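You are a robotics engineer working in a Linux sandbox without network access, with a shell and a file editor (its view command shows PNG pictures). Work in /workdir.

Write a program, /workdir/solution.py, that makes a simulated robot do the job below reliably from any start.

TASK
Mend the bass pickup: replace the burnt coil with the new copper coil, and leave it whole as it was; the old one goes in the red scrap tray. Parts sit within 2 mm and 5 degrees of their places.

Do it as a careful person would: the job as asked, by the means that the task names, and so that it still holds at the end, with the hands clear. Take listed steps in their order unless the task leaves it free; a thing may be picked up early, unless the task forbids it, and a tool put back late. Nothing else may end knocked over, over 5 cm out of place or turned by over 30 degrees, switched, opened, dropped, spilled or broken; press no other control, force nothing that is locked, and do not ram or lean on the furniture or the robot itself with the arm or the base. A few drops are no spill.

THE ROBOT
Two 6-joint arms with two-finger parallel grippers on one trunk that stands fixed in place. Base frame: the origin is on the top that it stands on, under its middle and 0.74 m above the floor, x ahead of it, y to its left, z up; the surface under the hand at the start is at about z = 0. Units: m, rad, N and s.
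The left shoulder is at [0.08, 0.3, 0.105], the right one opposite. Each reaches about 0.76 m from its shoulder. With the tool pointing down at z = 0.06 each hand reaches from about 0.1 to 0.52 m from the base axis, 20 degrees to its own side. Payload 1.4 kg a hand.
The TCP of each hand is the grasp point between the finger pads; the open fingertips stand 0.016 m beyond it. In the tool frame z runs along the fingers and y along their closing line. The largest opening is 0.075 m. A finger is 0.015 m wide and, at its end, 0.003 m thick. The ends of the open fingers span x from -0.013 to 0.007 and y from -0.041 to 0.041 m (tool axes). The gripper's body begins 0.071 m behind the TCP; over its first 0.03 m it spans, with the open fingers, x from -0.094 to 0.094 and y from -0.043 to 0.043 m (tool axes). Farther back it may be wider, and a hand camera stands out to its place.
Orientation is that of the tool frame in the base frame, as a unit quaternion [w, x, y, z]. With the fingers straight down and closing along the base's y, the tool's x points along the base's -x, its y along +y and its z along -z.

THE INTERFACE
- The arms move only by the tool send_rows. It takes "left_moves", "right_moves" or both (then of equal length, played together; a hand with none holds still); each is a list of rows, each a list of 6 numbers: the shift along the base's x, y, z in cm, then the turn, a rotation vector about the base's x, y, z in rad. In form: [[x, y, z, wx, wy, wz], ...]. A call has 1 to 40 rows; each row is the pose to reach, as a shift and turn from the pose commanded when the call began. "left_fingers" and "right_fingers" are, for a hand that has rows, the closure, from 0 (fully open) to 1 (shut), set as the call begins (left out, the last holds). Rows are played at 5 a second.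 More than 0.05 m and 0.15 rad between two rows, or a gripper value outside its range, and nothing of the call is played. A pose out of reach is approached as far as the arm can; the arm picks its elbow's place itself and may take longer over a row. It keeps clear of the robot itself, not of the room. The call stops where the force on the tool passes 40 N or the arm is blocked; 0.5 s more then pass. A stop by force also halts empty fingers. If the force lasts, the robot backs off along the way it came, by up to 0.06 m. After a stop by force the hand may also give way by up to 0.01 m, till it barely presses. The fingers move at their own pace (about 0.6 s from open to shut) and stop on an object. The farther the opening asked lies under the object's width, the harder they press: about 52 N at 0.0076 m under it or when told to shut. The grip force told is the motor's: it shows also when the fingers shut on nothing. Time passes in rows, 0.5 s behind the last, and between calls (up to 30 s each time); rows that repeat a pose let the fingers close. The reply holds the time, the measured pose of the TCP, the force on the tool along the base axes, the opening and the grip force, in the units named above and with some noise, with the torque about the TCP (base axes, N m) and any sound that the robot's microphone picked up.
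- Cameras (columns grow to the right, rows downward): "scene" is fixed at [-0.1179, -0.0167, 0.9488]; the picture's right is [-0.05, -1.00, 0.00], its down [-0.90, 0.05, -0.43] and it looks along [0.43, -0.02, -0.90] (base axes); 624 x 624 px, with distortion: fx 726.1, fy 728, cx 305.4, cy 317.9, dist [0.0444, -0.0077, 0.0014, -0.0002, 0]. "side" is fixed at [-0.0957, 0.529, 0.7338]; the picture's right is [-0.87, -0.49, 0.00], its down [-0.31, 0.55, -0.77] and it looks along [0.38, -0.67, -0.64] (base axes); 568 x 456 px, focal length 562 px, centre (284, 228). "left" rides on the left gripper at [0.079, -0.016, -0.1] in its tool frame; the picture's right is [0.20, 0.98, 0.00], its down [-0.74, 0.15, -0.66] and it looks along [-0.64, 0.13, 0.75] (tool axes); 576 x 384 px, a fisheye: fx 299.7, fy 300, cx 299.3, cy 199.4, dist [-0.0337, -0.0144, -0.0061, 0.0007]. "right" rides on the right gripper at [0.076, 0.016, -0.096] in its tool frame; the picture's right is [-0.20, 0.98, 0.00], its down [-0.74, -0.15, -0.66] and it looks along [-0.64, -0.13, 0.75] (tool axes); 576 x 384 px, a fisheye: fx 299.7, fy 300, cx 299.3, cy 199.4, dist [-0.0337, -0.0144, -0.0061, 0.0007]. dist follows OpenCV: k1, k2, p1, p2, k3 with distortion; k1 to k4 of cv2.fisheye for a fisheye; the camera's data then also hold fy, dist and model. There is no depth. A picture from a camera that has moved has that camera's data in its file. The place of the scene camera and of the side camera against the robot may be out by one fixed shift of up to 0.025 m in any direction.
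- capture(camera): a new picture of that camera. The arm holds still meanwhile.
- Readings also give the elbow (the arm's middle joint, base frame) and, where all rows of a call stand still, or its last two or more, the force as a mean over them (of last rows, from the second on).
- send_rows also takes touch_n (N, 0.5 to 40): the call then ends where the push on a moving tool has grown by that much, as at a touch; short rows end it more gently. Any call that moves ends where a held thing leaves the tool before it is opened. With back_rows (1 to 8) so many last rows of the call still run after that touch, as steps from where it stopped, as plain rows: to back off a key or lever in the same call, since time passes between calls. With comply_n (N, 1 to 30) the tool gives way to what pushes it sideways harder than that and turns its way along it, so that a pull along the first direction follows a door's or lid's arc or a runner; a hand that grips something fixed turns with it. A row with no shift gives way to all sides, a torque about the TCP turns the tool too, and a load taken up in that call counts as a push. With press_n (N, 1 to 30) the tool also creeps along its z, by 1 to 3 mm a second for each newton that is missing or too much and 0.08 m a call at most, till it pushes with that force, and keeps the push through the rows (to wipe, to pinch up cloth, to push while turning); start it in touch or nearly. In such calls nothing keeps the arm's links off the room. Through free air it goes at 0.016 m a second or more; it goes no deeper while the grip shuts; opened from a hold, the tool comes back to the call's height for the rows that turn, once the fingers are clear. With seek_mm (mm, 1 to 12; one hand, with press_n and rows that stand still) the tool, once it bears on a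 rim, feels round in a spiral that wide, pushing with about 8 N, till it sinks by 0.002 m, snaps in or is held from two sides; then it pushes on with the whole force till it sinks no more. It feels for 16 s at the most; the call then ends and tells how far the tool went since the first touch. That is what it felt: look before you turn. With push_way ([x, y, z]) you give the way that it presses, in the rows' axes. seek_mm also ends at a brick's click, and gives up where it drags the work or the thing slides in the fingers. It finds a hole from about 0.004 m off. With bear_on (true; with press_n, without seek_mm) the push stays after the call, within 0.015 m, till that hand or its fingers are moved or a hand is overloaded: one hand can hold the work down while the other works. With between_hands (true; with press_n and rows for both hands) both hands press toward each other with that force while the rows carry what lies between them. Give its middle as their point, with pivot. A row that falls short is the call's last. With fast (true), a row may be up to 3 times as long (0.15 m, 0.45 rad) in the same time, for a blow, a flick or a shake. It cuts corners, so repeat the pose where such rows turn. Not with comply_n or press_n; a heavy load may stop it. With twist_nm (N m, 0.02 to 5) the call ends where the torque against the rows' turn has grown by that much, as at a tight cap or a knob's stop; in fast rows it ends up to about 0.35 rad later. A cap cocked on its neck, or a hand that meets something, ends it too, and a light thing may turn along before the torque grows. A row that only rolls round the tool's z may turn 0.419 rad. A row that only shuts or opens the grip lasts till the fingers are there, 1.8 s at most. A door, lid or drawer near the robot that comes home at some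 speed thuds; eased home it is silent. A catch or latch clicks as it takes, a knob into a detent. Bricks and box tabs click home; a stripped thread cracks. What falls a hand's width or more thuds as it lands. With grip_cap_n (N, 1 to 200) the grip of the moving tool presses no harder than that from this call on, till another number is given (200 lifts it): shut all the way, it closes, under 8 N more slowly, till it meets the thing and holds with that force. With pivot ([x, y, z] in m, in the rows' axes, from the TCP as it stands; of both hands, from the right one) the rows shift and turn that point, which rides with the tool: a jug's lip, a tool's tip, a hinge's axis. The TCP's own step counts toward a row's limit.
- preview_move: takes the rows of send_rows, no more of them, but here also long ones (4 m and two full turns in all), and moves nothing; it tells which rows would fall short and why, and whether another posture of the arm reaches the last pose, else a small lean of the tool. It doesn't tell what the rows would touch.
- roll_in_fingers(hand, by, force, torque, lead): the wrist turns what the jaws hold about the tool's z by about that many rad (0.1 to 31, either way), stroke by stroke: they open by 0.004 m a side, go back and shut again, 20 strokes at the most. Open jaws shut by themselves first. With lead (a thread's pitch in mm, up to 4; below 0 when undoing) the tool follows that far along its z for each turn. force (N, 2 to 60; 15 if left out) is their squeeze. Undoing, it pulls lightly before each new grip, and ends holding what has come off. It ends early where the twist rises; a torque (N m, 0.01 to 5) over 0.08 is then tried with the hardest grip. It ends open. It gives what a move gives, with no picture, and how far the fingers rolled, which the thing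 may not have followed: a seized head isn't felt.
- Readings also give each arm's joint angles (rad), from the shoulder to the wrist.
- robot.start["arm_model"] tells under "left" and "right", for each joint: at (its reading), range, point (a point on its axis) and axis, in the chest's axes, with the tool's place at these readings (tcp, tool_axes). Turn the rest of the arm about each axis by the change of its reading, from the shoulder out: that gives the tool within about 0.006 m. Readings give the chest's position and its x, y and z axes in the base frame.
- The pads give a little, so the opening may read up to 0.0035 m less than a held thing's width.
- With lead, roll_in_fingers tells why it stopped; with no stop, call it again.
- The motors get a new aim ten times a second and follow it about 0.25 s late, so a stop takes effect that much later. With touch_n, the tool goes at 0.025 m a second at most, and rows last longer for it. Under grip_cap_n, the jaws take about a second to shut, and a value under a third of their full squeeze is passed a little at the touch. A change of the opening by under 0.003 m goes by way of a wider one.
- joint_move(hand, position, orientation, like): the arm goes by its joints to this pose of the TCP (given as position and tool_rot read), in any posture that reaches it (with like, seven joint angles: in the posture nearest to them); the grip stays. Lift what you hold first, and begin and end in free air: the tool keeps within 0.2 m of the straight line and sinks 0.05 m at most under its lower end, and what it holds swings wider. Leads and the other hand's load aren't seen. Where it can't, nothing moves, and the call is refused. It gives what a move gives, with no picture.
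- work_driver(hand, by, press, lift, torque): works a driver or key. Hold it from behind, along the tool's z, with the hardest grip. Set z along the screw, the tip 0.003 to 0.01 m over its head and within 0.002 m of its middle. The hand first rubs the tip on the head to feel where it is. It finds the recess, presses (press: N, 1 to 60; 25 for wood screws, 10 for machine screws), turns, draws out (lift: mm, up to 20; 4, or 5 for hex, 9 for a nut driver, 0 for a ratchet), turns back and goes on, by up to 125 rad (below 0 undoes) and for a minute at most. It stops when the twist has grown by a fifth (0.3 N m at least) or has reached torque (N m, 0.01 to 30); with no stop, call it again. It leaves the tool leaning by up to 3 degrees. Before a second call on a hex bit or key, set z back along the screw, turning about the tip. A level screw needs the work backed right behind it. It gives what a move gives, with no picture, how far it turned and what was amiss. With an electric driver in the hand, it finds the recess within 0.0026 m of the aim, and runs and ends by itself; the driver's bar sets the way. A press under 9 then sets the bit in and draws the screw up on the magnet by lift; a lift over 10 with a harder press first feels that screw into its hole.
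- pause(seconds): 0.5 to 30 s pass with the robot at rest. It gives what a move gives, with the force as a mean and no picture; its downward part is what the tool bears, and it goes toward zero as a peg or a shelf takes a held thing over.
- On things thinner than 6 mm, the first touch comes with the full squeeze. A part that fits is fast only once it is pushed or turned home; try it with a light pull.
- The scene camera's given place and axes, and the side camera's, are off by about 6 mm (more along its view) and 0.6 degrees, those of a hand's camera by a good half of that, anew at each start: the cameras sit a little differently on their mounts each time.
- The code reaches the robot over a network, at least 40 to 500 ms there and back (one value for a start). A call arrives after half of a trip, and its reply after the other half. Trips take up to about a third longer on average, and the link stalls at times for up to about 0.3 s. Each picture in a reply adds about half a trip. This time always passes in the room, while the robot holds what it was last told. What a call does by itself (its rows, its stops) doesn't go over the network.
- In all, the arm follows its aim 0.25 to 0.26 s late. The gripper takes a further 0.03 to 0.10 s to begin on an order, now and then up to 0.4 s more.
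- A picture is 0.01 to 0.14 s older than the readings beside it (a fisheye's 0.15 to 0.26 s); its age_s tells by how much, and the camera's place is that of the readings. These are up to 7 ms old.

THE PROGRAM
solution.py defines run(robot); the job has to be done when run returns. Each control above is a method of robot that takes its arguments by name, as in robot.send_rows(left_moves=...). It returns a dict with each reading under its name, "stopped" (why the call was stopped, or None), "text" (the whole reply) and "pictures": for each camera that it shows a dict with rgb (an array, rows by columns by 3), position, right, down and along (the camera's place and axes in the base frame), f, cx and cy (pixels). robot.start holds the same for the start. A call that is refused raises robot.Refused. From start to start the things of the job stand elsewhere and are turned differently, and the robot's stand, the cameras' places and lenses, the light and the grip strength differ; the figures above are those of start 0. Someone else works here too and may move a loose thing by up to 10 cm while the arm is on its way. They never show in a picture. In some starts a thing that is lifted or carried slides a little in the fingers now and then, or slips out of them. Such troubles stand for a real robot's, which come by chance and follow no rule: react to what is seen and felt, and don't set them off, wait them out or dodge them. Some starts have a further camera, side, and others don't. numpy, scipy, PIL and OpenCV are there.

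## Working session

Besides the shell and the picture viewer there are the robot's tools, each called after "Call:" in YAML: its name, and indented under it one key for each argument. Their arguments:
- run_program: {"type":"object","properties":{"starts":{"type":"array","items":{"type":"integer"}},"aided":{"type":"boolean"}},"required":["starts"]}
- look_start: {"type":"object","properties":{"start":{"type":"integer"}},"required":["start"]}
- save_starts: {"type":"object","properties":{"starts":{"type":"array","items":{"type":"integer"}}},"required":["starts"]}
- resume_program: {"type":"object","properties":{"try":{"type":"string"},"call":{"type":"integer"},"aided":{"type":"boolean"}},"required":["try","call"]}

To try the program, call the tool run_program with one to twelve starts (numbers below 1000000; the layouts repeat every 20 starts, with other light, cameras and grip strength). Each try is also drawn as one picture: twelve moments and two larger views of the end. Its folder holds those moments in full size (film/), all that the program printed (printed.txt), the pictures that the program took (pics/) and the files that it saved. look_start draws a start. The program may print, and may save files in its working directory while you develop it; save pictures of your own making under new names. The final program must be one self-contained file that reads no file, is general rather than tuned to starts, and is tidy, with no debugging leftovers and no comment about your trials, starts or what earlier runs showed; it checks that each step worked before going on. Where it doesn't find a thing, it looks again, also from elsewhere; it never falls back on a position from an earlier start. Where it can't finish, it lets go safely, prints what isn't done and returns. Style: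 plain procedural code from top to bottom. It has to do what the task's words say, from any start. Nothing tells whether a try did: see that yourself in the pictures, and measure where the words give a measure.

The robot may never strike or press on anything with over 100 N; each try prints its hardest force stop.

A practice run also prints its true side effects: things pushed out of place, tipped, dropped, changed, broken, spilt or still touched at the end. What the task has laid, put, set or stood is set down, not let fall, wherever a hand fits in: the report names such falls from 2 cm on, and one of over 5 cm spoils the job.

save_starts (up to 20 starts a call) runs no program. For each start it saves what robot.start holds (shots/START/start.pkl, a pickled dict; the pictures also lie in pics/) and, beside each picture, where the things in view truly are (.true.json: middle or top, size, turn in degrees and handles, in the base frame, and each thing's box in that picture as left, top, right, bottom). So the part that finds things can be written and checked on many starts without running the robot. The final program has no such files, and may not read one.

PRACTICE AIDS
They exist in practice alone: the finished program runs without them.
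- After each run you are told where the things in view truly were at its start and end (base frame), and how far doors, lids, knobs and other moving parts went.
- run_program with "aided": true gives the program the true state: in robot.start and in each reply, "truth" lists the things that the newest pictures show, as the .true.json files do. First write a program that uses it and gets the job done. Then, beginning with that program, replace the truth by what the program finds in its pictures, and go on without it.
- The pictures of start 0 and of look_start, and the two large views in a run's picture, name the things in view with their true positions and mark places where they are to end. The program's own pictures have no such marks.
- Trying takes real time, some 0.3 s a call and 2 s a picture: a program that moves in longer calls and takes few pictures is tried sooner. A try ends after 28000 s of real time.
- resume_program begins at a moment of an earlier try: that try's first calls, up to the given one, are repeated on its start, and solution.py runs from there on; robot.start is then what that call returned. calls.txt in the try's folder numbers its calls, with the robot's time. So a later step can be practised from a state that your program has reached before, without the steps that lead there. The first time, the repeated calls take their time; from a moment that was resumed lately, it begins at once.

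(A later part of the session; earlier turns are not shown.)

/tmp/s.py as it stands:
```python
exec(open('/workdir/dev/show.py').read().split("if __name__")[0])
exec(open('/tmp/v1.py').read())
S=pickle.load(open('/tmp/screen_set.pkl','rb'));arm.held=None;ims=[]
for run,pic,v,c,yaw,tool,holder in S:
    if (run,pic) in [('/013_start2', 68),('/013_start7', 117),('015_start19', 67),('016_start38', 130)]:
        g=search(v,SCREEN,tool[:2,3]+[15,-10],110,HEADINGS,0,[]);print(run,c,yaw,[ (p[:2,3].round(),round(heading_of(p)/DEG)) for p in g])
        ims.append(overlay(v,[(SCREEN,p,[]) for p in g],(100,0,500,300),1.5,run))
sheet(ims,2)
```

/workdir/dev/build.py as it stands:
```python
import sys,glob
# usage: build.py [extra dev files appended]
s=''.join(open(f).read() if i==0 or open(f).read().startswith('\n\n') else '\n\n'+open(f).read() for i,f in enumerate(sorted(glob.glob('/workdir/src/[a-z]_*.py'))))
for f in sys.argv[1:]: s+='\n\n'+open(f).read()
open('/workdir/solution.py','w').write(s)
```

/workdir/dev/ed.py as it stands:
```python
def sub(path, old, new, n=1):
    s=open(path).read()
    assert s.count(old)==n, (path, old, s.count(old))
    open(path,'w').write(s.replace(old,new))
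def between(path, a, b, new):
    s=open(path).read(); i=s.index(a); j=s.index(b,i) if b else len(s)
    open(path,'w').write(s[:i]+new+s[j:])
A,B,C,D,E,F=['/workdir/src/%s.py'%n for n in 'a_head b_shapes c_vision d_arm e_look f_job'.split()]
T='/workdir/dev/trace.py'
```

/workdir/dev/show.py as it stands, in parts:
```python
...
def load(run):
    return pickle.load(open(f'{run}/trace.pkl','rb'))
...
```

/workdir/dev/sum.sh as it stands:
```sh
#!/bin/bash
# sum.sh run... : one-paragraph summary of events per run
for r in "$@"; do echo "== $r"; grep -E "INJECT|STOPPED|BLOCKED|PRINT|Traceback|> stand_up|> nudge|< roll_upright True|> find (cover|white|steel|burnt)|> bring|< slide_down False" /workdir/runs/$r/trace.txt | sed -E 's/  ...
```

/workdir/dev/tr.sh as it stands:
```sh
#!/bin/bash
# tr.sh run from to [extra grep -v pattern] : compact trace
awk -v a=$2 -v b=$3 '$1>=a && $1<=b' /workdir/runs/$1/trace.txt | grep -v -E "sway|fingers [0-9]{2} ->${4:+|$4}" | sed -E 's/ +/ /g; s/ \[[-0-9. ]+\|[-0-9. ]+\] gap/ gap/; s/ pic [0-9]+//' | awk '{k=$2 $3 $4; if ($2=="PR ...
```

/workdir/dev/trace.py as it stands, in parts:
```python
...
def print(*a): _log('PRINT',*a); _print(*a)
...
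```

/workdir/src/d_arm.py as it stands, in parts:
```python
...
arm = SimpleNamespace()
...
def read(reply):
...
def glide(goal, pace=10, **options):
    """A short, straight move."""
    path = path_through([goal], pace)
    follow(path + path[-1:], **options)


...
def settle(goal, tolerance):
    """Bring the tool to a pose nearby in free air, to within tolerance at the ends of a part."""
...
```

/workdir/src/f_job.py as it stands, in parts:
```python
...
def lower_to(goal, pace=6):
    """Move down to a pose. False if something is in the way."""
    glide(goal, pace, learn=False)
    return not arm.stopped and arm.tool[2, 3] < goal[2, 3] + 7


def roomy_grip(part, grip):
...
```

Call:
run_program:
  starts: [180,181,182,183,184,185]
  aided: true

```text
start 180: the program ran to its end; ended at 563 s after 266 calls; force stops 0; side effects: none; picture: runs/051_start180/film.png
truly, at the start (base frame, m): copper coil middle [0.146, -0.047, 0.006], turned 101.0 degrees; blue pickup cover middle [0.269, -0.115, 0.039], turned -90.0 degrees; scrap top [0.284, -0.275, 0.004], turned 0.0 degrees; valve shield middle [0.379, 0.275, 0.03], turned -90.0 degrees; valve shield middle [0.439, 0.275, 0.03], turned -90.0 degrees; valve shield middle [0.379, 0.219, 0.03], turned -90.0 degrees; green pilot jewel middle [0.319, 0.275, 0.009], turned -90.0 degrees; valve shield middle [0.379, 0.163, 0.03], turned -90.0 degrees; red scrap tray middle [0.284, -0.275, 0.013], turned 0.0 degrees; pointer knob middle [0.259, 0.275, 0.008], turned -100.0 degrees; red fuse cap middle [0.319, 0.163, 0.01], turned -90.0 degrees; pointer knob middle [0.259, 0.219, 0.008], turned -145.0 degrees; red patch plug middle [0.31, -0.422, 0.007], turned -90.0 degrees; pointer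 knob middle [0.259, 0.163, 0.008], turned -60.0 degrees; pointer knob middle [0.199, 0.275, 0.008], turned -70.0 degrees; red patch plug middle [0.31, -0.464, 0.007], turned -90.0 degrees
truly, at the end (base frame, m): copper coil middle [0.269, -0.115, 0.03], turned -90.0 degrees; white taped coil middle [0.269, -0.115, 0.044], turned -90.0 degrees; blue pickup cover middle [0.269, -0.115, 0.039], turned 90.0 degrees; burnt coil middle [0.281, -0.276, 0.01], turned 180.0 degrees; scrap top [0.284, -0.275, 0.004], turned 0.0 degrees; valve shield middle [0.379, 0.275, 0.03], turned -90.0 degrees; valve shield middle [0.439, 0.275, 0.03], turned -90.0 degrees; valve shield middle [0.379, 0.219, 0.03], turned -90.0 degrees; green pilot jewel middle [0.319, 0.275, 0.009], turned -90.0 degrees; valve shield middle [0.379, 0.163, 0.03], turned -90.0 degrees; pointer knob middle [0.259, 0.275, 0.008], turned -100.0 degrees; red scrap tray middle [0.284, -0.275, 0.013], turned 0.0 degrees; red fuse cap middle [0.319, 0.163, 0.01], turned -90.0 degrees; pointer knob middle [0.259, 0.219, 0.008], turned -145.0 degrees; red patch plug middle [0.31, -0.422, 0.007], turned -90.0 degrees; pointer knob middle [0.259, 0.163, 0.008], turned -60.0 degrees
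The pickup is mended and the burnt coil is in the scrap tray.

start 181: the program ran to its end; ended at 611 s after 272 calls; force stops 0; side effects: none; picture: runs/051_start181/film.png
truly, at the start (base frame, m): copper coil middle [0.157, -0.118, 0.006], turned 14.0 degrees; white taped coil middle [0.269, -0.115, 0.044], turned -90.0 degrees; blue pickup cover middle [0.269, -0.115, 0.039], turned -90.0 degrees; scrap top [0.339, 0.042, 0.004], turned -1.0 degrees; valve shield middle [0.379, 0.275, 0.03], turned -90.0 degrees; valve shield middle [0.439, 0.275, 0.03], turned -90.0 degrees; valve shield middle [0.379, 0.219, 0.03], turned -90.0 degrees; green pilot jewel middle [0.319, 0.275, 0.009], turned -90.0 degrees; valve shield middle [0.379, 0.163, 0.03], turned -90.0 degrees; pointer knob middle [0.259, 0.275, 0.008], turned -100.0 degrees; red fuse cap middle [0.319, 0.163, 0.01], turned -90.0 degrees; pointer knob middle [0.259, 0.219, 0.008], turned -145.0 degrees; red patch plug middle [0.31, -0.422, 0.007], turned -90.0 degrees; pointer knob middle [0.259, 0.163, 0.008], turned -60.0 degrees; pointer knob middle [0.199, 0.275, 0.008], turned -70.0 degrees; red patch plug middle [0.31, -0.464, 0.007], turned -90.0 degrees
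truly, at the end (base frame, m): copper coil middle [0.269, -0.115, 0.03], turned -90.0 degrees; white taped coil middle [0.269, -0.115, 0.044], turned -90.0 degrees; blue pickup cover middle [0.269, -0.115, 0.039], turned -90.0 degrees; burnt coil middle [0.335, 0.043, 0.01], turned 180.0 degrees; scrap top [0.339, 0.042, 0.004], turned -1.0 degrees; valve shield middle [0.379, 0.275, 0.03], turned -90.0 degrees; valve shield middle [0.439, 0.275, 0.03], turned -90.0 degrees; valve shield middle [0.379, 0.219, 0.03], turned -90.0 degrees; green pilot jewel middle [0.319, 0.275, 0.009], turned -90.0 degrees; valve shield middle [0.379, 0.163, 0.03], turned -90.0 degrees; pointer knob middle [0.259, 0.275, 0.008], turned -100.0 degrees; red fuse cap middle [0.319, 0.163, 0.01], turned -90.0 degrees; pointer knob middle [0.259, 0.219, 0.008], turned -145.0 degrees; pointer knob middle [0.259, 0.163, 0.008], turned -60.0 degrees; red patch plug middle [0.31, -0.422, 0.007], turned -90.0 degrees; pointer knob middle [0.199, 0.275, 0.008], turned -70.0 degrees
The pickup is mended and the burnt coil is in the scrap tray.

start 182: the program ran to its end; ended at 529 s after 316 calls; force stops 0; side effects: none; picture: runs/051_start182/film.png
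truly, at the start (base frame, m): copper coil middle [0.188, -0.082, 0.006], turned 104.0 degrees; white taped coil middle [0.319, -0.215, 0.044], turned -90.0 degrees; blue pickup cover middle [0.319, -0.215, 0.039], turned -90.0 degrees; scrap top [0.334, -0.375, 0.004], turned 0.0 degrees; amplifier chassis middle [0.334, 0.4, 0.063], turned -90.0 degrees; red scrap tray middle [0.334, -0.375, 0.013], turned 0.0 degrees; pointer knob middle [0.309, 0.175, 0.008], turned -100.0 degrees; green pilot jewel middle [0.369, 0.175, 0.009], turned -90.0 degrees; pointer knob middle [0.249, 0.175, 0.008], turned -70.0 degrees; valve shield middle [0.429, 0.175, 0.03], turned -90.0 degrees; pointer knob middle [0.309, 0.119, 0.008], turned -145.0 degrees; pointer knob middle [0.249, 0.119, 0.008], turned -125.0 degrees; valve shield middle [0.429, 0.119, 0.03], turned -90.0 degrees; valve shield middle [0.489, 0.175, 0.03], turned -90.0 degrees; red patch plug middle [0.36, -0.522, 0.007], turned -90.0 degrees; pointer knob middle [0.309, 0.063, 0.008], turned -60.0 degrees
truly, at the end (base frame, m): copper coil middle [0.319, -0.215, 0.031], turned -90.0 degrees; steel screen middle [0.319, -0.215, 0.04], turned 90.0 degrees; white taped coil middle [0.319, -0.215, 0.044], turned -90.0 degrees; blue pickup cover middle [0.425, 0.032, 0.014], turned -23.0 degrees; burnt coil middle [0.331, -0.376, 0.01], turned 180.0 degrees; scrap top [0.334, -0.375, 0.004], turned 0.0 degrees; amplifier chassis middle [0.334, 0.4, 0.063], turned -90.0 degrees; red scrap tray middle [0.334, -0.375, 0.013], turned 0.0 degrees; pointer knob middle [0.309, 0.175, 0.008], turned -100.0 degrees; green pilot jewel middle [0.369, 0.175, 0.009], turned -90.0 degrees; pointer knob middle [0.249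, 0.175, 0.008], turned -70.0 degrees; valve shield middle [0.429, 0.175, 0.03], turned -90.0 degrees; pointer knob middle [0.309, 0.119, 0.008], turned -145.0 degrees; pointer knob middle [0.249, 0.119, 0.008], turned -125.0 degrees; valve shield middle [0.429, 0.119, 0.03], turned -90.0 degrees; valve shield middle [0.489, 0.175, 0.03], turned -90.0 degrees
Stopped: the cover could not be brought to its place. Not done: fit the cover, see that the burnt coil is still in the tray.

start 183: the program ran to its end; ended at 505 s after 259 calls; force stops 0; side effects: none; picture: runs/051_start183/film.png
truly, at the start (base frame, m): copper coil middle [0.129, -0.169, 0.006], turned 133.0 degrees; white taped coil middle [0.319, -0.165, 0.044], turned -90.0 degrees; blue pickup cover middle [0.319, -0.165, 0.039], turned -90.0 degrees; scrap top [0.334, -0.325, 0.004], turned 0.0 degrees; valve shield middle [0.429, 0.225, 0.03], turned -90.0 degrees; valve shield middle [0.429, 0.169, 0.03], turned -90.0 degrees; green pilot jewel middle [0.369, 0.225, 0.009], turned -90.0 degrees; red scrap tray middle [0.334, -0.325, 0.013], turned 0.0 degrees; valve shield middle [0.489, 0.225, 0.03], turned -90.0 degrees; pointer knob middle [0.309, 0.225, 0.008], turned -100.0 degrees; valve shield middle [0.429, 0.113, 0.03], turned -90.0 degrees; pointer knob middle [0.309, 0.169, 0.008], turned -145.0 degrees; red fuse cap middle [0.369, 0.113, 0.01], turned -90.0 degrees; pointer knob middle [0.309, 0.113, 0.008], turned -60.0 degrees; pointer knob middle [0.249, 0.225, 0.008], turned -70.0 degrees; pointer knob middle [0.249, 0.169, 0.008], turned -125.0 degrees
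truly, at the end (base frame, m): copper coil middle [0.319, -0.165, 0.03], turned -90.0 degrees; white taped coil middle [0.319, -0.165, 0.044], turned -90.0 degrees; blue pickup cover middle [0.319, -0.165, 0.039], turned -90.0 degrees; burnt coil middle [0.331, -0.327, 0.01], turned 180.0 degrees; scrap top [0.334, -0.325, 0.004], turned 0.0 degrees; valve shield middle [0.429, 0.225, 0.03], turned -90.0 degrees; valve shield middle [0.429, 0.169, 0.03], turned -90.0 degrees; green pilot jewel middle [0.369, 0.225, 0.009], turned -90.0 degrees; valve shield middle [0.489, 0.225, 0.03], turned -90.0 degrees; pointer knob middle [0.309, 0.225, 0.008], turned -100.0 degrees; valve shield middle [0.429, 0.113, 0.03], turned -90.0 degrees; pointer knob middle [0.309, 0.169, 0.008], turned -145.0 degrees; red scrap tray middle [0.334, -0.325, 0.013], turned 0.0 degrees; red fuse cap middle [0.369, 0.113, 0.01], turned -90.0 degrees; pointer knob middle [0.309, 0.113, 0.008], turned -60.0 degrees; pointer knob middle [0.249, 0.225, 0.008], turned -70.0 degrees
The pickup is mended and the burnt coil is in the scrap tray.

start 184: the program ran to its end; ended at 529 s after 265 calls; force stops 0; side effects: none; picture: runs/051_start184/film.png
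truly, at the start (base frame, m): copper coil middle [0.066, -0.143, 0.006], turned -72.0 degrees; blue pickup cover middle [0.269, -0.115, 0.039], turned -90.0 degrees; scrap top [0.284, -0.275, 0.004], turned 0.0 degrees; valve shield middle [0.379, 0.275, 0.03], turned -90.0 degrees; valve shield middle [0.439, 0.275, 0.03], turned -90.0 degrees; valve shield middle [0.379, 0.219, 0.03], turned -90.0 degrees; green pilot jewel middle [0.319, 0.275, 0.009], turned -90.0 degrees; valve shield middle [0.379, 0.163, 0.03], turned -90.0 degrees; red scrap tray middle [0.284, -0.275, 0.013], turned 0.0 degrees; pointer knob middle [0.259, 0.275, 0.008], turned -100.0 degrees; red fuse cap middle [0.319, 0.163, 0.01], turned -90.0 degrees; pointer knob middle [0.259, 0.219, 0.008], turned -145.0 degrees; red patch plug middle [0.31, -0.422, 0.007], turned -90.0 degrees; pointer knob middle [0.259, 0.163, 0.008], turned -60.0 degrees; red patch plug middle [0.31, -0.464, 0.007], turned -90.0 degrees; pointer knob middle [0.199, 0.275, 0.008], turned -70.0 degrees
truly, at the end (base frame, m): copper coil middle [0.269, -0.115, 0.031], turned -90.0 degrees; white taped coil middle [0.269, -0.115, 0.044], turned -90.0 degrees; blue pickup cover middle [0.269, -0.115, 0.039], turned 90.0 degrees; burnt coil middle [0.282, -0.275, 0.01], turned 180.0 degrees; scrap top [0.284, -0.275, 0.004], turned 0.0 degrees; valve shield middle [0.379, 0.275, 0.03], turned -90.0 degrees; valve shield middle [0.439, 0.275, 0.03], turned -90.0 degrees; valve shield middle [0.379, 0.219, 0.03], turned -90.0 degrees; green pilot jewel middle [0.319, 0.275, 0.009], turned -90.0 degrees; valve shield middle [0.379, 0.163, 0.03], turned -90.0 degrees; red scrap tray middle [0.284, -0.275, 0.013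], turned 0.0 degrees; pointer knob middle [0.259, 0.275, 0.008], turned -100.0 degrees; red fuse cap middle [0.319, 0.163, 0.01], turned -90.0 degrees; pointer knob middle [0.259, 0.219, 0.008], turned -145.0 degrees; red patch plug middle [0.31, -0.422, 0.007], turned -90.0 degrees; pointer knob middle [0.259, 0.163, 0.008], turned -60.0 degrees
The pickup is mended and the burnt coil is in the scrap tray.

start 185: the program ran to its end; ended at 483 s after 241 calls; force stops 0; side effects: none; picture: runs/051_start185/film.png
truly, at the start (base frame, m): copper coil middle [0.152, 0.0, 0.006], turned 39.0 degrees; white taped coil middle [0.269, -0.115, 0.044], turned -90.0 degrees; blue pickup cover middle [0.269, -0.115, 0.039], turned -90.0 degrees; scrap top [0.284, -0.275, 0.004], turned 0.0 degrees; valve shield middle [0.379, 0.275, 0.03], turned -90.0 degrees; valve shield middle [0.439, 0.275, 0.03], turned -90.0 degrees; valve shield middle [0.379, 0.219, 0.03], turned -90.0 degrees; green pilot jewel middle [0.319, 0.275, 0.009], turned -90.0 degrees; valve shield middle [0.379, 0.163, 0.03], turned -90.0 degrees; red scrap tray middle [0.284, -0.275, 0.013], turned 0.0 degrees; pointer knob middle [0.259, 0.275, 0.008], turned -100.0 degrees; red fuse cap middle [0.319, 0.163, 0.01], turned -90.0 degrees; pointer knob middle [0.259, 0.219, 0.008], turned -145.0 degrees; red patch plug middle [0.31, -0.422, 0.007], turned -90.0 degrees; pointer knob middle [0.259, 0.163, 0.008], turned -60.0 degrees; red patch plug middle [0.31, -0.464, 0.007], turned -90.0 degrees
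truly, at the end (base frame, m): copper coil middle [0.269, -0.115, 0.031], turned -90.0 degrees; white taped coil middle [0.269, -0.115, 0.044], turned -90.0 degrees; blue pickup cover middle [0.269, -0.115, 0.039], turned -90.0 degrees; burnt coil middle [0.28, -0.275, 0.01], turned -180.0 degrees; scrap top [0.284, -0.275, 0.004], turned 0.0 degrees; valve shield middle [0.379, 0.275, 0.03], turned -90.0 degrees; valve shield middle [0.439, 0.275, 0.03], turned -90.0 degrees; valve shield middle [0.379, 0.219, 0.03], turned -90.0 degrees; green pilot jewel middle [0.319, 0.275, 0.009], turned -90.0 degrees; valve shield middle [0.379, 0.163, 0.03], turned -90.0 degrees; red scrap tray middle [0.284, -0.275, 0.013], turned 0.0 degrees; pointer knob middle [0.259, 0.275, 0.008], turned -100.0 degrees; red fuse cap middle [0.319, 0.163, 0.01], turned -90.0 degrees; pointer knob middle [0.259, 0.219, 0.008], turned -145.0 degrees; red patch plug middle [0.31, -0.422, 0.007], turned -90.0 degrees; pointer knob middle [0.259, 0.163, 0.008], turned -60.0 degrees
The pickup is mended and the burnt coil is in the scrap tray.
```

```bash
cd /workdir; dev/sum.sh 051_start18{0,1,2,3,4,5}; grep -h "INJECT\|out of reach" runs/051_*/trace.txt | cut -c1-200; n=$(grep "bring cover fit" runs/051_start182/trace.txt | awk '{print $1}'); W=170 dev/tr.sh 051_start182 $n $((n+18))
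```

```text
== 051_start180
23 cover park | 35 INJECT far cover (409.8 49.8 0.0 h-26 | 42 white park | 66 screen park | 88 burnt scrap_tray | 105 copper fit | 159 screen fit | 188 white fit | 213 cover fit | 220 BLOCKED | (x2) 261 burnt scrap_tray | 264 PRINT The pickup is mended and the b | 
== 051_start181
21 cover park | 45 white park | 69 screen park | 95 burnt scrap_tray | 112 copper fit | 166 screen fit | 188 white fit | 194 > find white | 232 cover fit | 269 burnt scrap_tray | 270 PRINT The pickup is mended and the b | 
== 051_start182
23 cover park | 33 INJECT far cover (424.8 27.3 0.0 h-23 | 40 white park | 53 INJECT far white (469.5 -62.5 0.0 h-6 | 60 screen park | 82 burnt scrap_tray | 99 copper fit | 145 screen fit | 172 white fit | 206 cover fit | 213 BLOCKED | (x12) 314 PRINT Stopped: the cover could not b | 
== 051_start183
23 cover park | 35 INJECT far cover (402.3 34.8 0.0 h-60 | 47 white park | 61 INJECT far white (402.3 34.8 0.0 h-82 | 73 screen park | 88 INJECT far screen (409.8 57.3 0.0 h-8 | 102 burnt scrap_tray | 119 copper fit | 167 screen fit | 192 white fit | 221 cover fit | 254 burnt scrap_tray | 257 PRINT The pickup is mended and the b | 
== 051_start184
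23 cover park | 34 INJECT far cover (402.3 49.8 0.0 h-19 | 41 white park | 64 screen park | 86 burnt scrap_tray | 105 copper fit | 170 screen fit | 194 white fit | 231 cover fit | 260 burnt scrap_tray | 263 PRINT The pickup is mended and the b | 
== 051_start185
21 cover park | 32 INJECT far cover (394.8 34.8 0.0 h-48 | 39 white park | 61 screen park | 87 burnt scrap_tray | 104 copper fit | 151 screen fit | 175 white fit | 206 cover fit | 236 burnt scrap_tray | 239 PRINT The pickup is mended and the b | 
 35   INJECT far cover (409.8 49.8 0.0 h-26.0 t0.0) r 495
 33   INJECT far cover (424.8 27.3 0.0 h-23.5 t0.0) r 490
 53   INJECT far white coil (469.5 -62.5 0.0 h-64.8 t0.0) r 473
 35   INJECT far cover (402.3 34.8 0.0 h-60.6 t0.0) r 479
 36    TEXT ['right hand out of reach, approached as far as the arm can: row 12 (row 12: the arm would meet the other arm; short by 0.008 m and 0.017 rad)']
 37    TEXT ['right hand out of reach, approached as far as the arm can: row 9 (row 9: the arm would meet the other arm; short by 0.01 m and 0.017 rad)']
 38    TEXT ['right hand out of reach, approached as far as the arm can: row 6 (row 6: the arm would meet the other arm; short by 0.012 m and 0.017 rad)']
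 61   INJECT far white coil (402.3 34.8 0.0 h-82.2 t0.0) r 479
 62    TEXT ['right hand out of reach, approached as far as the arm can: row 14 (row 14: the arm would meet the other arm; short by 0.008 m and 0.017 rad)']
 63    TEXT ['right hand out of reach, approached as far as the arm can: row 9 (row 9: the arm would meet the other arm; short by 0.009 m and 0.017 rad)']
 64    TEXT ['right hand out of reach, approached as far as the arm can: row 6 (row 6: the arm would meet the other arm; short by 0.004 m and 0.017 rad)']
 88   INJECT far steel screen (409.8 57.3 0.0 h-80.8 t0.0) r 500
 89    TEXT ['right hand out of reach, approached as far as the arm can: row 14 (row 14: the arm would meet the other arm; short by 0.006 m and 0.017 rad)']
 90    TEXT ['right hand out of reach, approached as far as the arm can: row 8 (row 8: the arm would meet the other arm; short by 0.006 m and 0.017 rad)']
 91    TEXT ['right hand out of reach, approached as far as the arm can: row 6 (row 6: the arm would meet the other arm; short by 0.013 m and 0.035 rad)']
 34   INJECT far cover (402.3 49.8 0.0 h-19.3 t0.0) r 489
 32   INJECT far cover (394.8 34.8 0.0 h-48.5 t0.0) r 474
206 see holder (314.4 -221.5 0.5 h-91.0 t0.1) 97/100 
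206 see white coil (315.1 -221.5 37.7 h-90.9 t0.5) 92/75/100 rel[0.05 0.70 37.20 | -0.1 -0.4 0.0] true [319, -215, 44] -90.0 0
206 > bring cover fit is_fitted
206 > take cover
208 move (363.9 1.9 95.0 h156.2 t0.0) gap 46.2 t 404
209 see cover None 0/0 true [425, 32, 14] -23.0 0
209 see cover (421.3 30.5 -0.8 h156.4 t0.2) 75/100 43/92 33/71 true [425, 32, 14] -23.0 0
209 > choose_grip cover
210 < choose_grip (array([[ -0.92, -0.4 , 0. , 421.32]
211 move (421.4 30.5 62.7 h156.4 t0.0) gap 46.2 t 408
212 see cover (422.5 30.8 0.5 h156.6 t0.0) 89/100 true [425, 32, 14] -23.0 0
213 move (422.5 30.8 50.0 h156.6 t0.0) gap 46.2 t 409
213 BLOCKED
214 move (423.1 32.7 109.2 h156.4 t6.2) gap 46.2 t 411
214 > locate cover
215 see cover (424.5 30.5 2.7 h156.3 t0.2) 88/100 true [425, 32, 14] -23.0 0
215 see cover* (425.4 30.0 -2.5 h156.4 t0.2) 88/100 true [425, 32, 14] -23.0 0
215 see cover** (423.8 28.7 2.4 h156.4 t0.2) 35/100 true [425, 32, 14] -23.0 0
215 > take cover
217 move (401.6 40.5 95.0 h156.3 t0.0) gap 46.2 t 415
218 see cover (423.1 30.8 2.7 h156.3 t0.3) 87/100 true [425, 32, 14] -23.0 0
218 > choose_grip cover
219 < choose_grip (array([[ -0.92, -0.4 , -0. , 423.1 ]
220 move (423.1 30.7 66.2 h156.3 t0.0) gap 46.2 t 418
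221 see cover (424.3 29.4 0.8 h156.3 t0.3) 90/100 true [425, 32, 14] -23.0 0
222 move (424.3 29.3 50.3 h156.3 t0.0) gap 46.2 t 419
222 BLOCKED
223 move (430.1 35.6 110.1 h156.2 t7.7) gap 46.2 t 421
223 > locate cover
224 see cover (424.8 30.5 2.2 h156.2 t0.4) 91/100 true [425, 32, 14] -23.0 0
224 see cover* (425.7 29.9 -2.9 h156.2 t0.5) 88/100 true [425, 32, 14] -23.0 0
224 see cover** (424.1 28.8 2.0 h156.3 t0.4) 34/100 true [425, 32, 14] -23.0 0
224 > take cover
```

```bash
cd /workdir && awk '$1>=208 && $1<=223' runs/051_start182/trace.txt | grep -v " see " | cut -c1-200; echo; awk '$1>=214 && $1<=236' runs/051_start180/trace.txt | grep -v " see " | cut -c1-200; python3 - <<'E'
import pickle,numpy as np,sys
sys.path.insert(0,'/workdir')
for r,ns in (('051_start182',(209,212,215,218,221)),):
    F=pickle.load(open(f'/workdir/runs/{r}/trace.pkl','rb'))
    for n in ns:
        f=[f for f in F if f['pic'][0]==n][0];print(n,np.round(f['joints'],3))
E
tail -1 runs/051_start182/trace.txt;  awk '$1>=186 && $1<=205' runs/051_start181/trace.txt | cut -c1-170 | grep -v sway
```

```text
208   move (363.9 1.9 95.0 h156.2 t0.0) [0.82 0.07 3.80 | 0.3 -0.2 0.2] gap 46.2 t 404
209   > choose_grip cover
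210   < choose_grip (array([[ -0.92,  -0.4 ,   0.  , 421.32]
211   move (421.4 30.5 62.7 h156.4 t0.0) [0.93 -2.84 11.67 | -5.4 3.0 0.6] gap 46.2 t 408
213   move (422.5 30.8 50.0 h156.6 t0.0) [0.22 -1.90 23.23 | -6.0 1.6 -0.1] gap 46.2 t 409
213   BLOCKED
214   move (423.1 32.7 109.2 h156.4 t6.2) [-0.85 0.12 -8.59 | -3.0 1.5 0.0] gap 46.2 t 411
214  > locate cover
215  > take cover
216   fingers 46 -> 46.2
217   move (401.6 40.5 95.0 h156.3 t0.0) [0.80 -2.54 -6.31 | -6.4 2.8 0.6] gap 46.2 t 415
218   > choose_grip cover
219   < choose_grip (array([[ -0.92,  -0.4 ,  -0.  , 423.1 ]
220   move (423.1 30.7 66.2 h156.3 t0.0) [-1.25 0.38 7.74 | -5.8 2.7 -0.2] gap 46.2 t 418
222   move (424.3 29.3 50.3 h156.3 t0.0) [-2.84 -8.09 23.81 | -6.9 3.4 0.1] gap 46.2 t 419
222   BLOCKED
223   move (430.1 35.6 110.1 h156.2 t7.7) [-1.57 -0.62 -4.46 | -4.0 1.9 -0.1] gap 46.2 t 421
223  > locate cover

214   fingers 46 -> 46.4
215   move (352.8 27.1 95.0 h154.3 t0.0) [1.34 -2.97 7.14 | -2.8 0.8 0.0] gap 46.4 t 459
216   > choose_grip cover
217   < choose_grip (array([[ -0.9 ,  -0.43,  -0.  , 407.48]
218   move (407.4 52.9 63.8 h154.4 t0.0) [-0.41 1.27 3.70 | -6.6 2.8 0.1] gap 46.4 t 464
220   move (409.1 50.3 50.5 h154.2 t0.0) [-0.04 -2.23 8.03 | -5.4 2.2 0.0] gap 46.4 t 466
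220   BLOCKED
221   move (410.2 52.3 94.5 h154.1 t5.8) [-0.71 1.60 -6.19 | -3.6 1.5 0.0] gap 46.4 t 468
221  > locate cover
222  > take cover
223   fingers 46 -> 46.4
224   move (387.8 62.5 95.0 h154.1 t0.0) [2.75 2.28 -7.67 | -7.2 2.2 0.3] gap 46.4 t 472
225   > choose_grip cover
226   < choose_grip (array([[ -0.9 ,  -0.43,  -0.  , 407.58]
227   move (407.6 52.6 65.6 h154.3 t0.0) [-3.71 0.09 3.50 | -6.7 2.8 -0.2] gap 46.4 t 476
229   move (409.1 50.8 51.1 h154.0 t0.0) [-1.44 -2.86 7.93 | -5.7 2.2 -0.1] gap 46.4 t 478
229   BLOCKED
230   move (411.7 52.7 95.0 h153.8 t6.1) [-0.68 0.62 -4.74 | -4.1 1.6 0.0] gap 46.4 t 480
230  > locate cover
231  > take cover
232   fingers 46 -> 46.4
233   move (386.9 62.4 95.0 h154.0 t0.0) [1.42 1.79 -5.13 | -7.4 2.4 0.1] gap 46.4 t 484
234   > choose_grip cover
235   < choose_grip (array([[ -0.9 ,  -0.43,  -0.  , 407.99]
236   move (407.9 52.6 65.4 h154.3 t0.0) [-1.12 2.11 2.71 | -6.5 2.8 -0.1] gap 46.4 t 488
209 [0.692 0.738 0.909 1.476 1.536 1.123]
212 [0.667 1.001 0.526 1.482 1.538 1.089]
215 [0.653 0.949 0.523 1.481 1.508 1.086]
218 [0.704 0.909 0.642 1.444 1.531 1.127]
221 [0.655 0.977 0.574 1.453 1.529 1.092]
316 offsets [  0.     4.63   2.15  18.64  33.91 -19.94] play [ 3.13 34.67 21.66 19.85 10.12 13.16] mount [  82.86   14.19 -107.33]
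186   fingers 42 -> 42.1
187   move (257.7 -120.9 74.1 h-89.9 t0.5) [2.51 -1.39 -4.48 | -0.4 -0.6 0.0] gap 42.1 t 399
187  > locate steel screen
188   see holder pic 188 (258.7 -122.1 0.8 h-90.2 t0.2) 95/99  
188   see steel screen pic 188 (259.1 -121.8 36.0 h-89.8 t0.3) 80/98 rel[-0.36 0.44 35.15 | 0.0 0.2 0.4] true [269, -115, 40] -90.0 0
188 > bring white coil fit is_fitted
188  > take white coil
189   fingers 38 -> 39.1
190   move (161.3 -68.2 95.0 h-45.2 t0.0) [0.07 -1.26 -3.12 | -0.7 -0.4 -0.3] gap 37.7 t 404
191   see white coil pic 191 None 4/2/0  true [164, 4, 7] -44.0 0
191   see white coil pic 191 (154.5 -2.7 0.3 h-38.8 t0.1) 48/54/95 35/33/81 19/18/75  true [164, 4, 7] -44.0 0
191   > choose_grip white coil
192   < choose_grip (array([[  0.7 ,   0.71,   0.  , 143.67]
193   move (143.7 -50.4 52.5 h-45.2 t0.0) [0.33 -1.45 -2.03 | -0.6 -0.3 -0.1] gap 37.7 t 408
194   see white coil pic 194 None 0/0/0  true [146, 71, 7] -43.0 0
194   see white coil pic 194 (154.1 60.1 -0.0 h-66.1 t0.0) 35/41/88 19/12/45 19/21/26  true [146, 71, 7] -43.0 0
194   > find white coil
195    see white coil pic 195 (530.8 -333.7 8.3 h162.1 t0.2) 59/56/100 52/57/100 71/72/74  true [146, 71, 7] -43.0 0
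196    move (507.0 -326.0 115.0 h162.1 t0.0) [2.36 -1.26 2.89 | -2.4 9.0 0.4] gap 37.7 t 420
197    see white coil pic 197 None 28/28/2 21/20/0 22/20/0  true [146, 71, 7] -43.0 0
198    move (170.0 -230.0 140.0 h-147.5 t0.0) [0.92 -0.71 -0.94 | -0.1 -0.0 -0.2] gap 37.7 t 427
199    see white coil pic 199 None 55/55/19 47/45/12 37/37/13  true [146, 71, 7] -43.0 0
200    see white coil pic 200 (162.8 66.8 -3.5 h-43.5 t0.1) 88/96/100 52/51/100 65/71/64  true [146, 71, 7] -43.0 0
201    move (180.9 49.6 115.0 h-43.5 t0.0) [-0.17 -1.27 -1.87 | -0.5 0.3 -0.5] gap 37.7 t 436
202    see white coil pic 202 (137.2 67.1 3.0 h-43.6 t0.6) 80/93/100 59/57/87 59/61/82  true [146, 71, 7] -43.0 0
202   < find True
202  > locate white coil
203   see white coil pic 203 (137.7 66.5 4.0 h-43.3 t0.7) 97/86/100  true [146, 71, 7] -43.0 0
203   see white coil* pic 203 (139.2 68.5 3.2 h-43.5 t0.7) 69/90  true [146, 71, 7] -43.0 0
203  > take white coil
204   fingers 38 -> 37.7
205   move (155.9 49.3 95.0 h-43.3 t0.0) [-0.18 0.14 -5.40 | -0.6 -0.4 0.1] gap 37.7 t 441
```

```bash
cd /workdir && for f in runs/0[2-4]*/trace.txt; do grep -H -B1 "BLOCKED" $f | grep move | sed -E 's/ +/ /g; s/runs.//; s/.trace.txt//' | cut -c1-140; done | head -40
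```

```text
046_start306- 48 move (245.8 -97.8 18.2 h-174.9 t0.0) [0.90 1.21 9.80 | 0.3 -0.4 -0.1] gap 37.2 t 313
047_start179-267 move (474.6 -89.6 52.1 h-89.3 t0.0) [-12.23 21.42 11.78 | 6.3 3.6 0.1] gap 46.2 t 516
```

```bash
cd /workdir && python3 - <<'E'
exec(open('dev/ed.py').read())
sub(F,'''    glide(goal, pace, learn=False)
    return not arm.stopped and arm.tool[2, 3] < goal[2, 3] + 7''','''    glide(goal, pace, learn=False)
    if not arm.stopped and arm.joints[2] < 1:       # friction holds an outstretched arm well short
        settle(goal, 5)
    return not arm.stopped and arm.tool[2, 3] < goal[2, 3] + 7''')
E
echo ok
```

```text
ok
```

Call:
save_starts:
  starts: [182]

```text
shots/182: start.pkl, pics/000_scene.true.json, pics/000_right.true.json, pics/000_left.true.json, pics/000_side.true.json
```

```bash
cd /workdir && python3 dev/mkresume.py 051_start182 212 cover fit,is_fitted && python3 dev/build.py dev/trace.py dev/resume.py
```

```text
(no output)
```

Call:
resume_program:
  try: "051_start182"
  call: 212
  aided: true

```text
start 182: the program ran to its end; ended at 488 s after 37 calls; force stops 0; side effects: va shield2 tipped; va shield2 was pushed out of place; picture: runs/053_start182/film.png
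truly, at the start (base frame, m): copper coil middle [0.188, -0.082, 0.006], turned 104.0 degrees; white taped coil middle [0.319, -0.215, 0.044], turned -90.0 degrees; blue pickup cover middle [0.319, -0.215, 0.039], turned -90.0 degrees; scrap top [0.334, -0.375, 0.004], turned 0.0 degrees; amplifier chassis middle [0.334, 0.4, 0.063], turned -90.0 degrees; red scrap tray middle [0.334, -0.375, 0.013], turned 0.0 degrees; pointer knob middle [0.309, 0.175, 0.008], turned -100.0 degrees; green pilot jewel middle [0.369, 0.175, 0.009], turned -90.0 degrees; pointer knob middle [0.249, 0.175, 0.008], turned -70.0 degrees; valve shield middle [0.429, 0.175, 0.03], turned -90.0 degrees; pointer knob middle [0.309, 0.119, 0.008], turned -145.0 degrees; pointer knob middle [0.249, 0.119, 0.008], turned -125.0 degrees; valve shield middle [0.429, 0.119, 0.03], turned -90.0 degrees; valve shield middle [0.489, 0.175, 0.03], turned -90.0 degrees; red patch plug middle [0.36, -0.522, 0.007], turned -90.0 degrees; pointer knob middle [0.309, 0.063, 0.008], turned -60.0 degrees
truly, at the end (base frame, m): copper coil middle [0.319, -0.215, 0.03], turned -90.0 degrees; blue pickup cover middle [0.319, -0.215, 0.039], turned 90.0 degrees; burnt coil middle [0.331, -0.376, 0.01], turned 180.0 degrees; scrap top [0.334, -0.375, 0.004], turned 0.0 degrees; amplifier chassis middle [0.334, 0.4, 0.063], turned -90.0 degrees; pointer knob middle [0.309, 0.175, 0.008], turned -100.0 degrees; red scrap tray middle [0.334, -0.375, 0.013], turned 0.0 degrees; green pilot jewel middle [0.369, 0.175, 0.009], turned -90.0 degrees; pointer knob middle [0.249, 0.175, 0.008], turned -70.0 degrees; valve shield middle [0.429, 0.175, 0.03], turned -90.0 degrees; pointer knob middle [0.309, 0.119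, 0.008], turned -145.0 degrees; pointer knob middle [0.249, 0.119, 0.008], turned -125.0 degrees; valve shield middle [0.429, 0.119, 0.03], turned -90.0 degrees; valve shield middle [0.489, 0.175, 0.03], turned -90.0 degrees; valve shield middle [0.405, 0.098, 0.014], turned 70.0 degrees; pointer knob middle [0.309, 0.063, 0.008], turned -60.0 degrees
done
```

```bash
cd /workdir && cut -c1-170 $(ls -d runs/*_start182 | tail -1)/trace.txt | head -40
```

```text
  2 fingers 46 -> 46.2
  2 > locate cover
  3  see cover pic 3 (422.5 31.0 0.4 h156.5 t0.0) 90/100  true [425, 32, 14] -23.0 0
  3  see cover* pic 3 (423.4 30.4 -4.0 h156.5 t0.2) 88/100  true [425, 32, 14] -23.0 0
  3  see cover** pic 3 None 20/100  true [425, 32, 14] -23.0 0
  3 > bring cover fit is_fitted
  3  > take cover
  4   fingers 46 -> 46.2
  5   move (399.6 40.9 95.0 h156.5 t0.0) [2.76 6.49 -14.88 | -3.8 1.6 0.6] gap 46.2 t 413
  6   see cover pic 6 (422.1 31.0 2.0 h156.4 t0.2) 86/100  true [425, 32, 14] -23.0 0
  6   > choose_grip cover
  7   < choose_grip (array([[ -0.92,  -0.4 ,  -0.  , 422.14]
  8   move (422.1 31.0 65.5 h156.4 t0.0) [-1.12 -0.48 -14.56 | -3.9 2.1 0.3] gap 46.2 t 416
  9   see cover pic 9 (423.2 27.9 0.9 h158.4 t0.2) 89/100  true [424, 31, 14] -21.0 0
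 10   move (423.2 27.8 50.4 h158.4 t0.0) [2.29 0.79 -10.12 | -2.2 1.2 0.4] gap 46.2 t 417
 11   sway [0.47 0.83 -11.53 | -2.4 1.5 0.4] F [-3.7, -2.9, -2.7]
 12   sway [-2.16 -1.83 7.85 | -4.2 2.7 0.1] F [2.0, 1.4, 0.8]
 13   sway [0.60 1.92 -7.79 | -2.7 1.1 -0.1] F [-0.3, 0.0, -0.2]
 14   sway [-0.10 0.52 0.92 | -3.5 1.7 -0.1] F [2.7, 3.0, -0.2]
 15   move (423.2 27.8 28.4 h158.4 t0.0) [1.44 1.73 -8.41 | -1.2 0.4 -0.0] gap 46.2 t 434
 16   sway [0.45 0.53 1.50 | -1.9 0.9 -0.1] F [4.0, 3.0, 1.9]
 17   fingers 0 -> 25.9
 18   move (423.2 27.8 62.3 h158.4 t0.0) [-2.00 -1.72 0.19 | -6.2 3.1 -0.1] gap 25.9 t 442
 19   see cover pic 19 (427.9 30.3 41.0 h158.5 t7.0)   grip[-0.30 -0.00 -21.59 | -0.3 -0.4 0.3] true [428, 33, 53] -20.0 6
 19  > fit view
 20   move (314.2 -221.9 79.1 h-91.3 t0.6) [0.59 2.29 -2.48 | -1.4 -0.6 0.3] gap 25.9 t 448
 20   > line_up 55.0
 21    see holder pic 21 (314.6 -221.7 -0.5 h-90.9 t0.2) 96/100  
 21    see cover pic 21 (316.1 -222.4 55.3 h-90.9 t1.6)  rel[0.66 1.62 55.83 | -1.4 -1.0 0.0] grip[-0.16 -0.04 -21.33 | -0.3 -0.7 0.2] true [321, -216, 70] 90.0 2
 22    sway [-1.12 1.60 1.65 | -0.9 0.1 -0.0] F [0.5, 0.1, -0.6]
 23    sway [0.50 -1.71 -1.87 | -0.6 -0.1 0.0] F [0.9, 0.1, 0.2]
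 24    sway [-0.04 -0.40 -0.90 | -0.3 -0.1 0.1] F [0.9, 0.1, -0.8]
 25    see holder pic 25 (314.7 -220.5 0.5 h-90.7 t0.0) 94/100  
 25    see cover pic 25 (313.9 -222.2 54.1 h-90.8 t0.3)  rel[1.63 -0.84 53.53 | -0.0 -0.3 -0.0] grip[0.30 -0.14 -20.86 | -0.2 -1.0 0.2] true [318, -217, 68] 90.0 0
 26    sway [0.69 0.36 0.50 | -0.1 -0.1 -0.1] F [0.9, -0.1, 0.3]
 27    sway [0.60 0.84 -0.43 | 0.2 0.1 -0.4] F [0.6, 0.0, -0.5]
 28    sway [-0.10 -0.72 0.98 | 0.1 0.0 -0.0] F [0.2, -0.2, -0.7]
 29    see holder pic 29 (314.8 -220.5 0.4 h-90.8 t0.0) 94/100  
 29    see cover pic 29 (314.2 -219.9 56.0 h-90.7 t0.4)  rel[-0.54 -0.59 55.60 | 0.2 0.4 0.1] grip[-0.20 -0.00 -21.42 | -0.2 -0.6 0.2] true [318, -215, 70] 90.0 0
 29   < line_up True
```

```bash
cd /workdir && python3 dev/build.py dev/trace.py && rm -rf /tmp/src_054 && cp -r src /tmp/src_054
```

```text
(no output)
```

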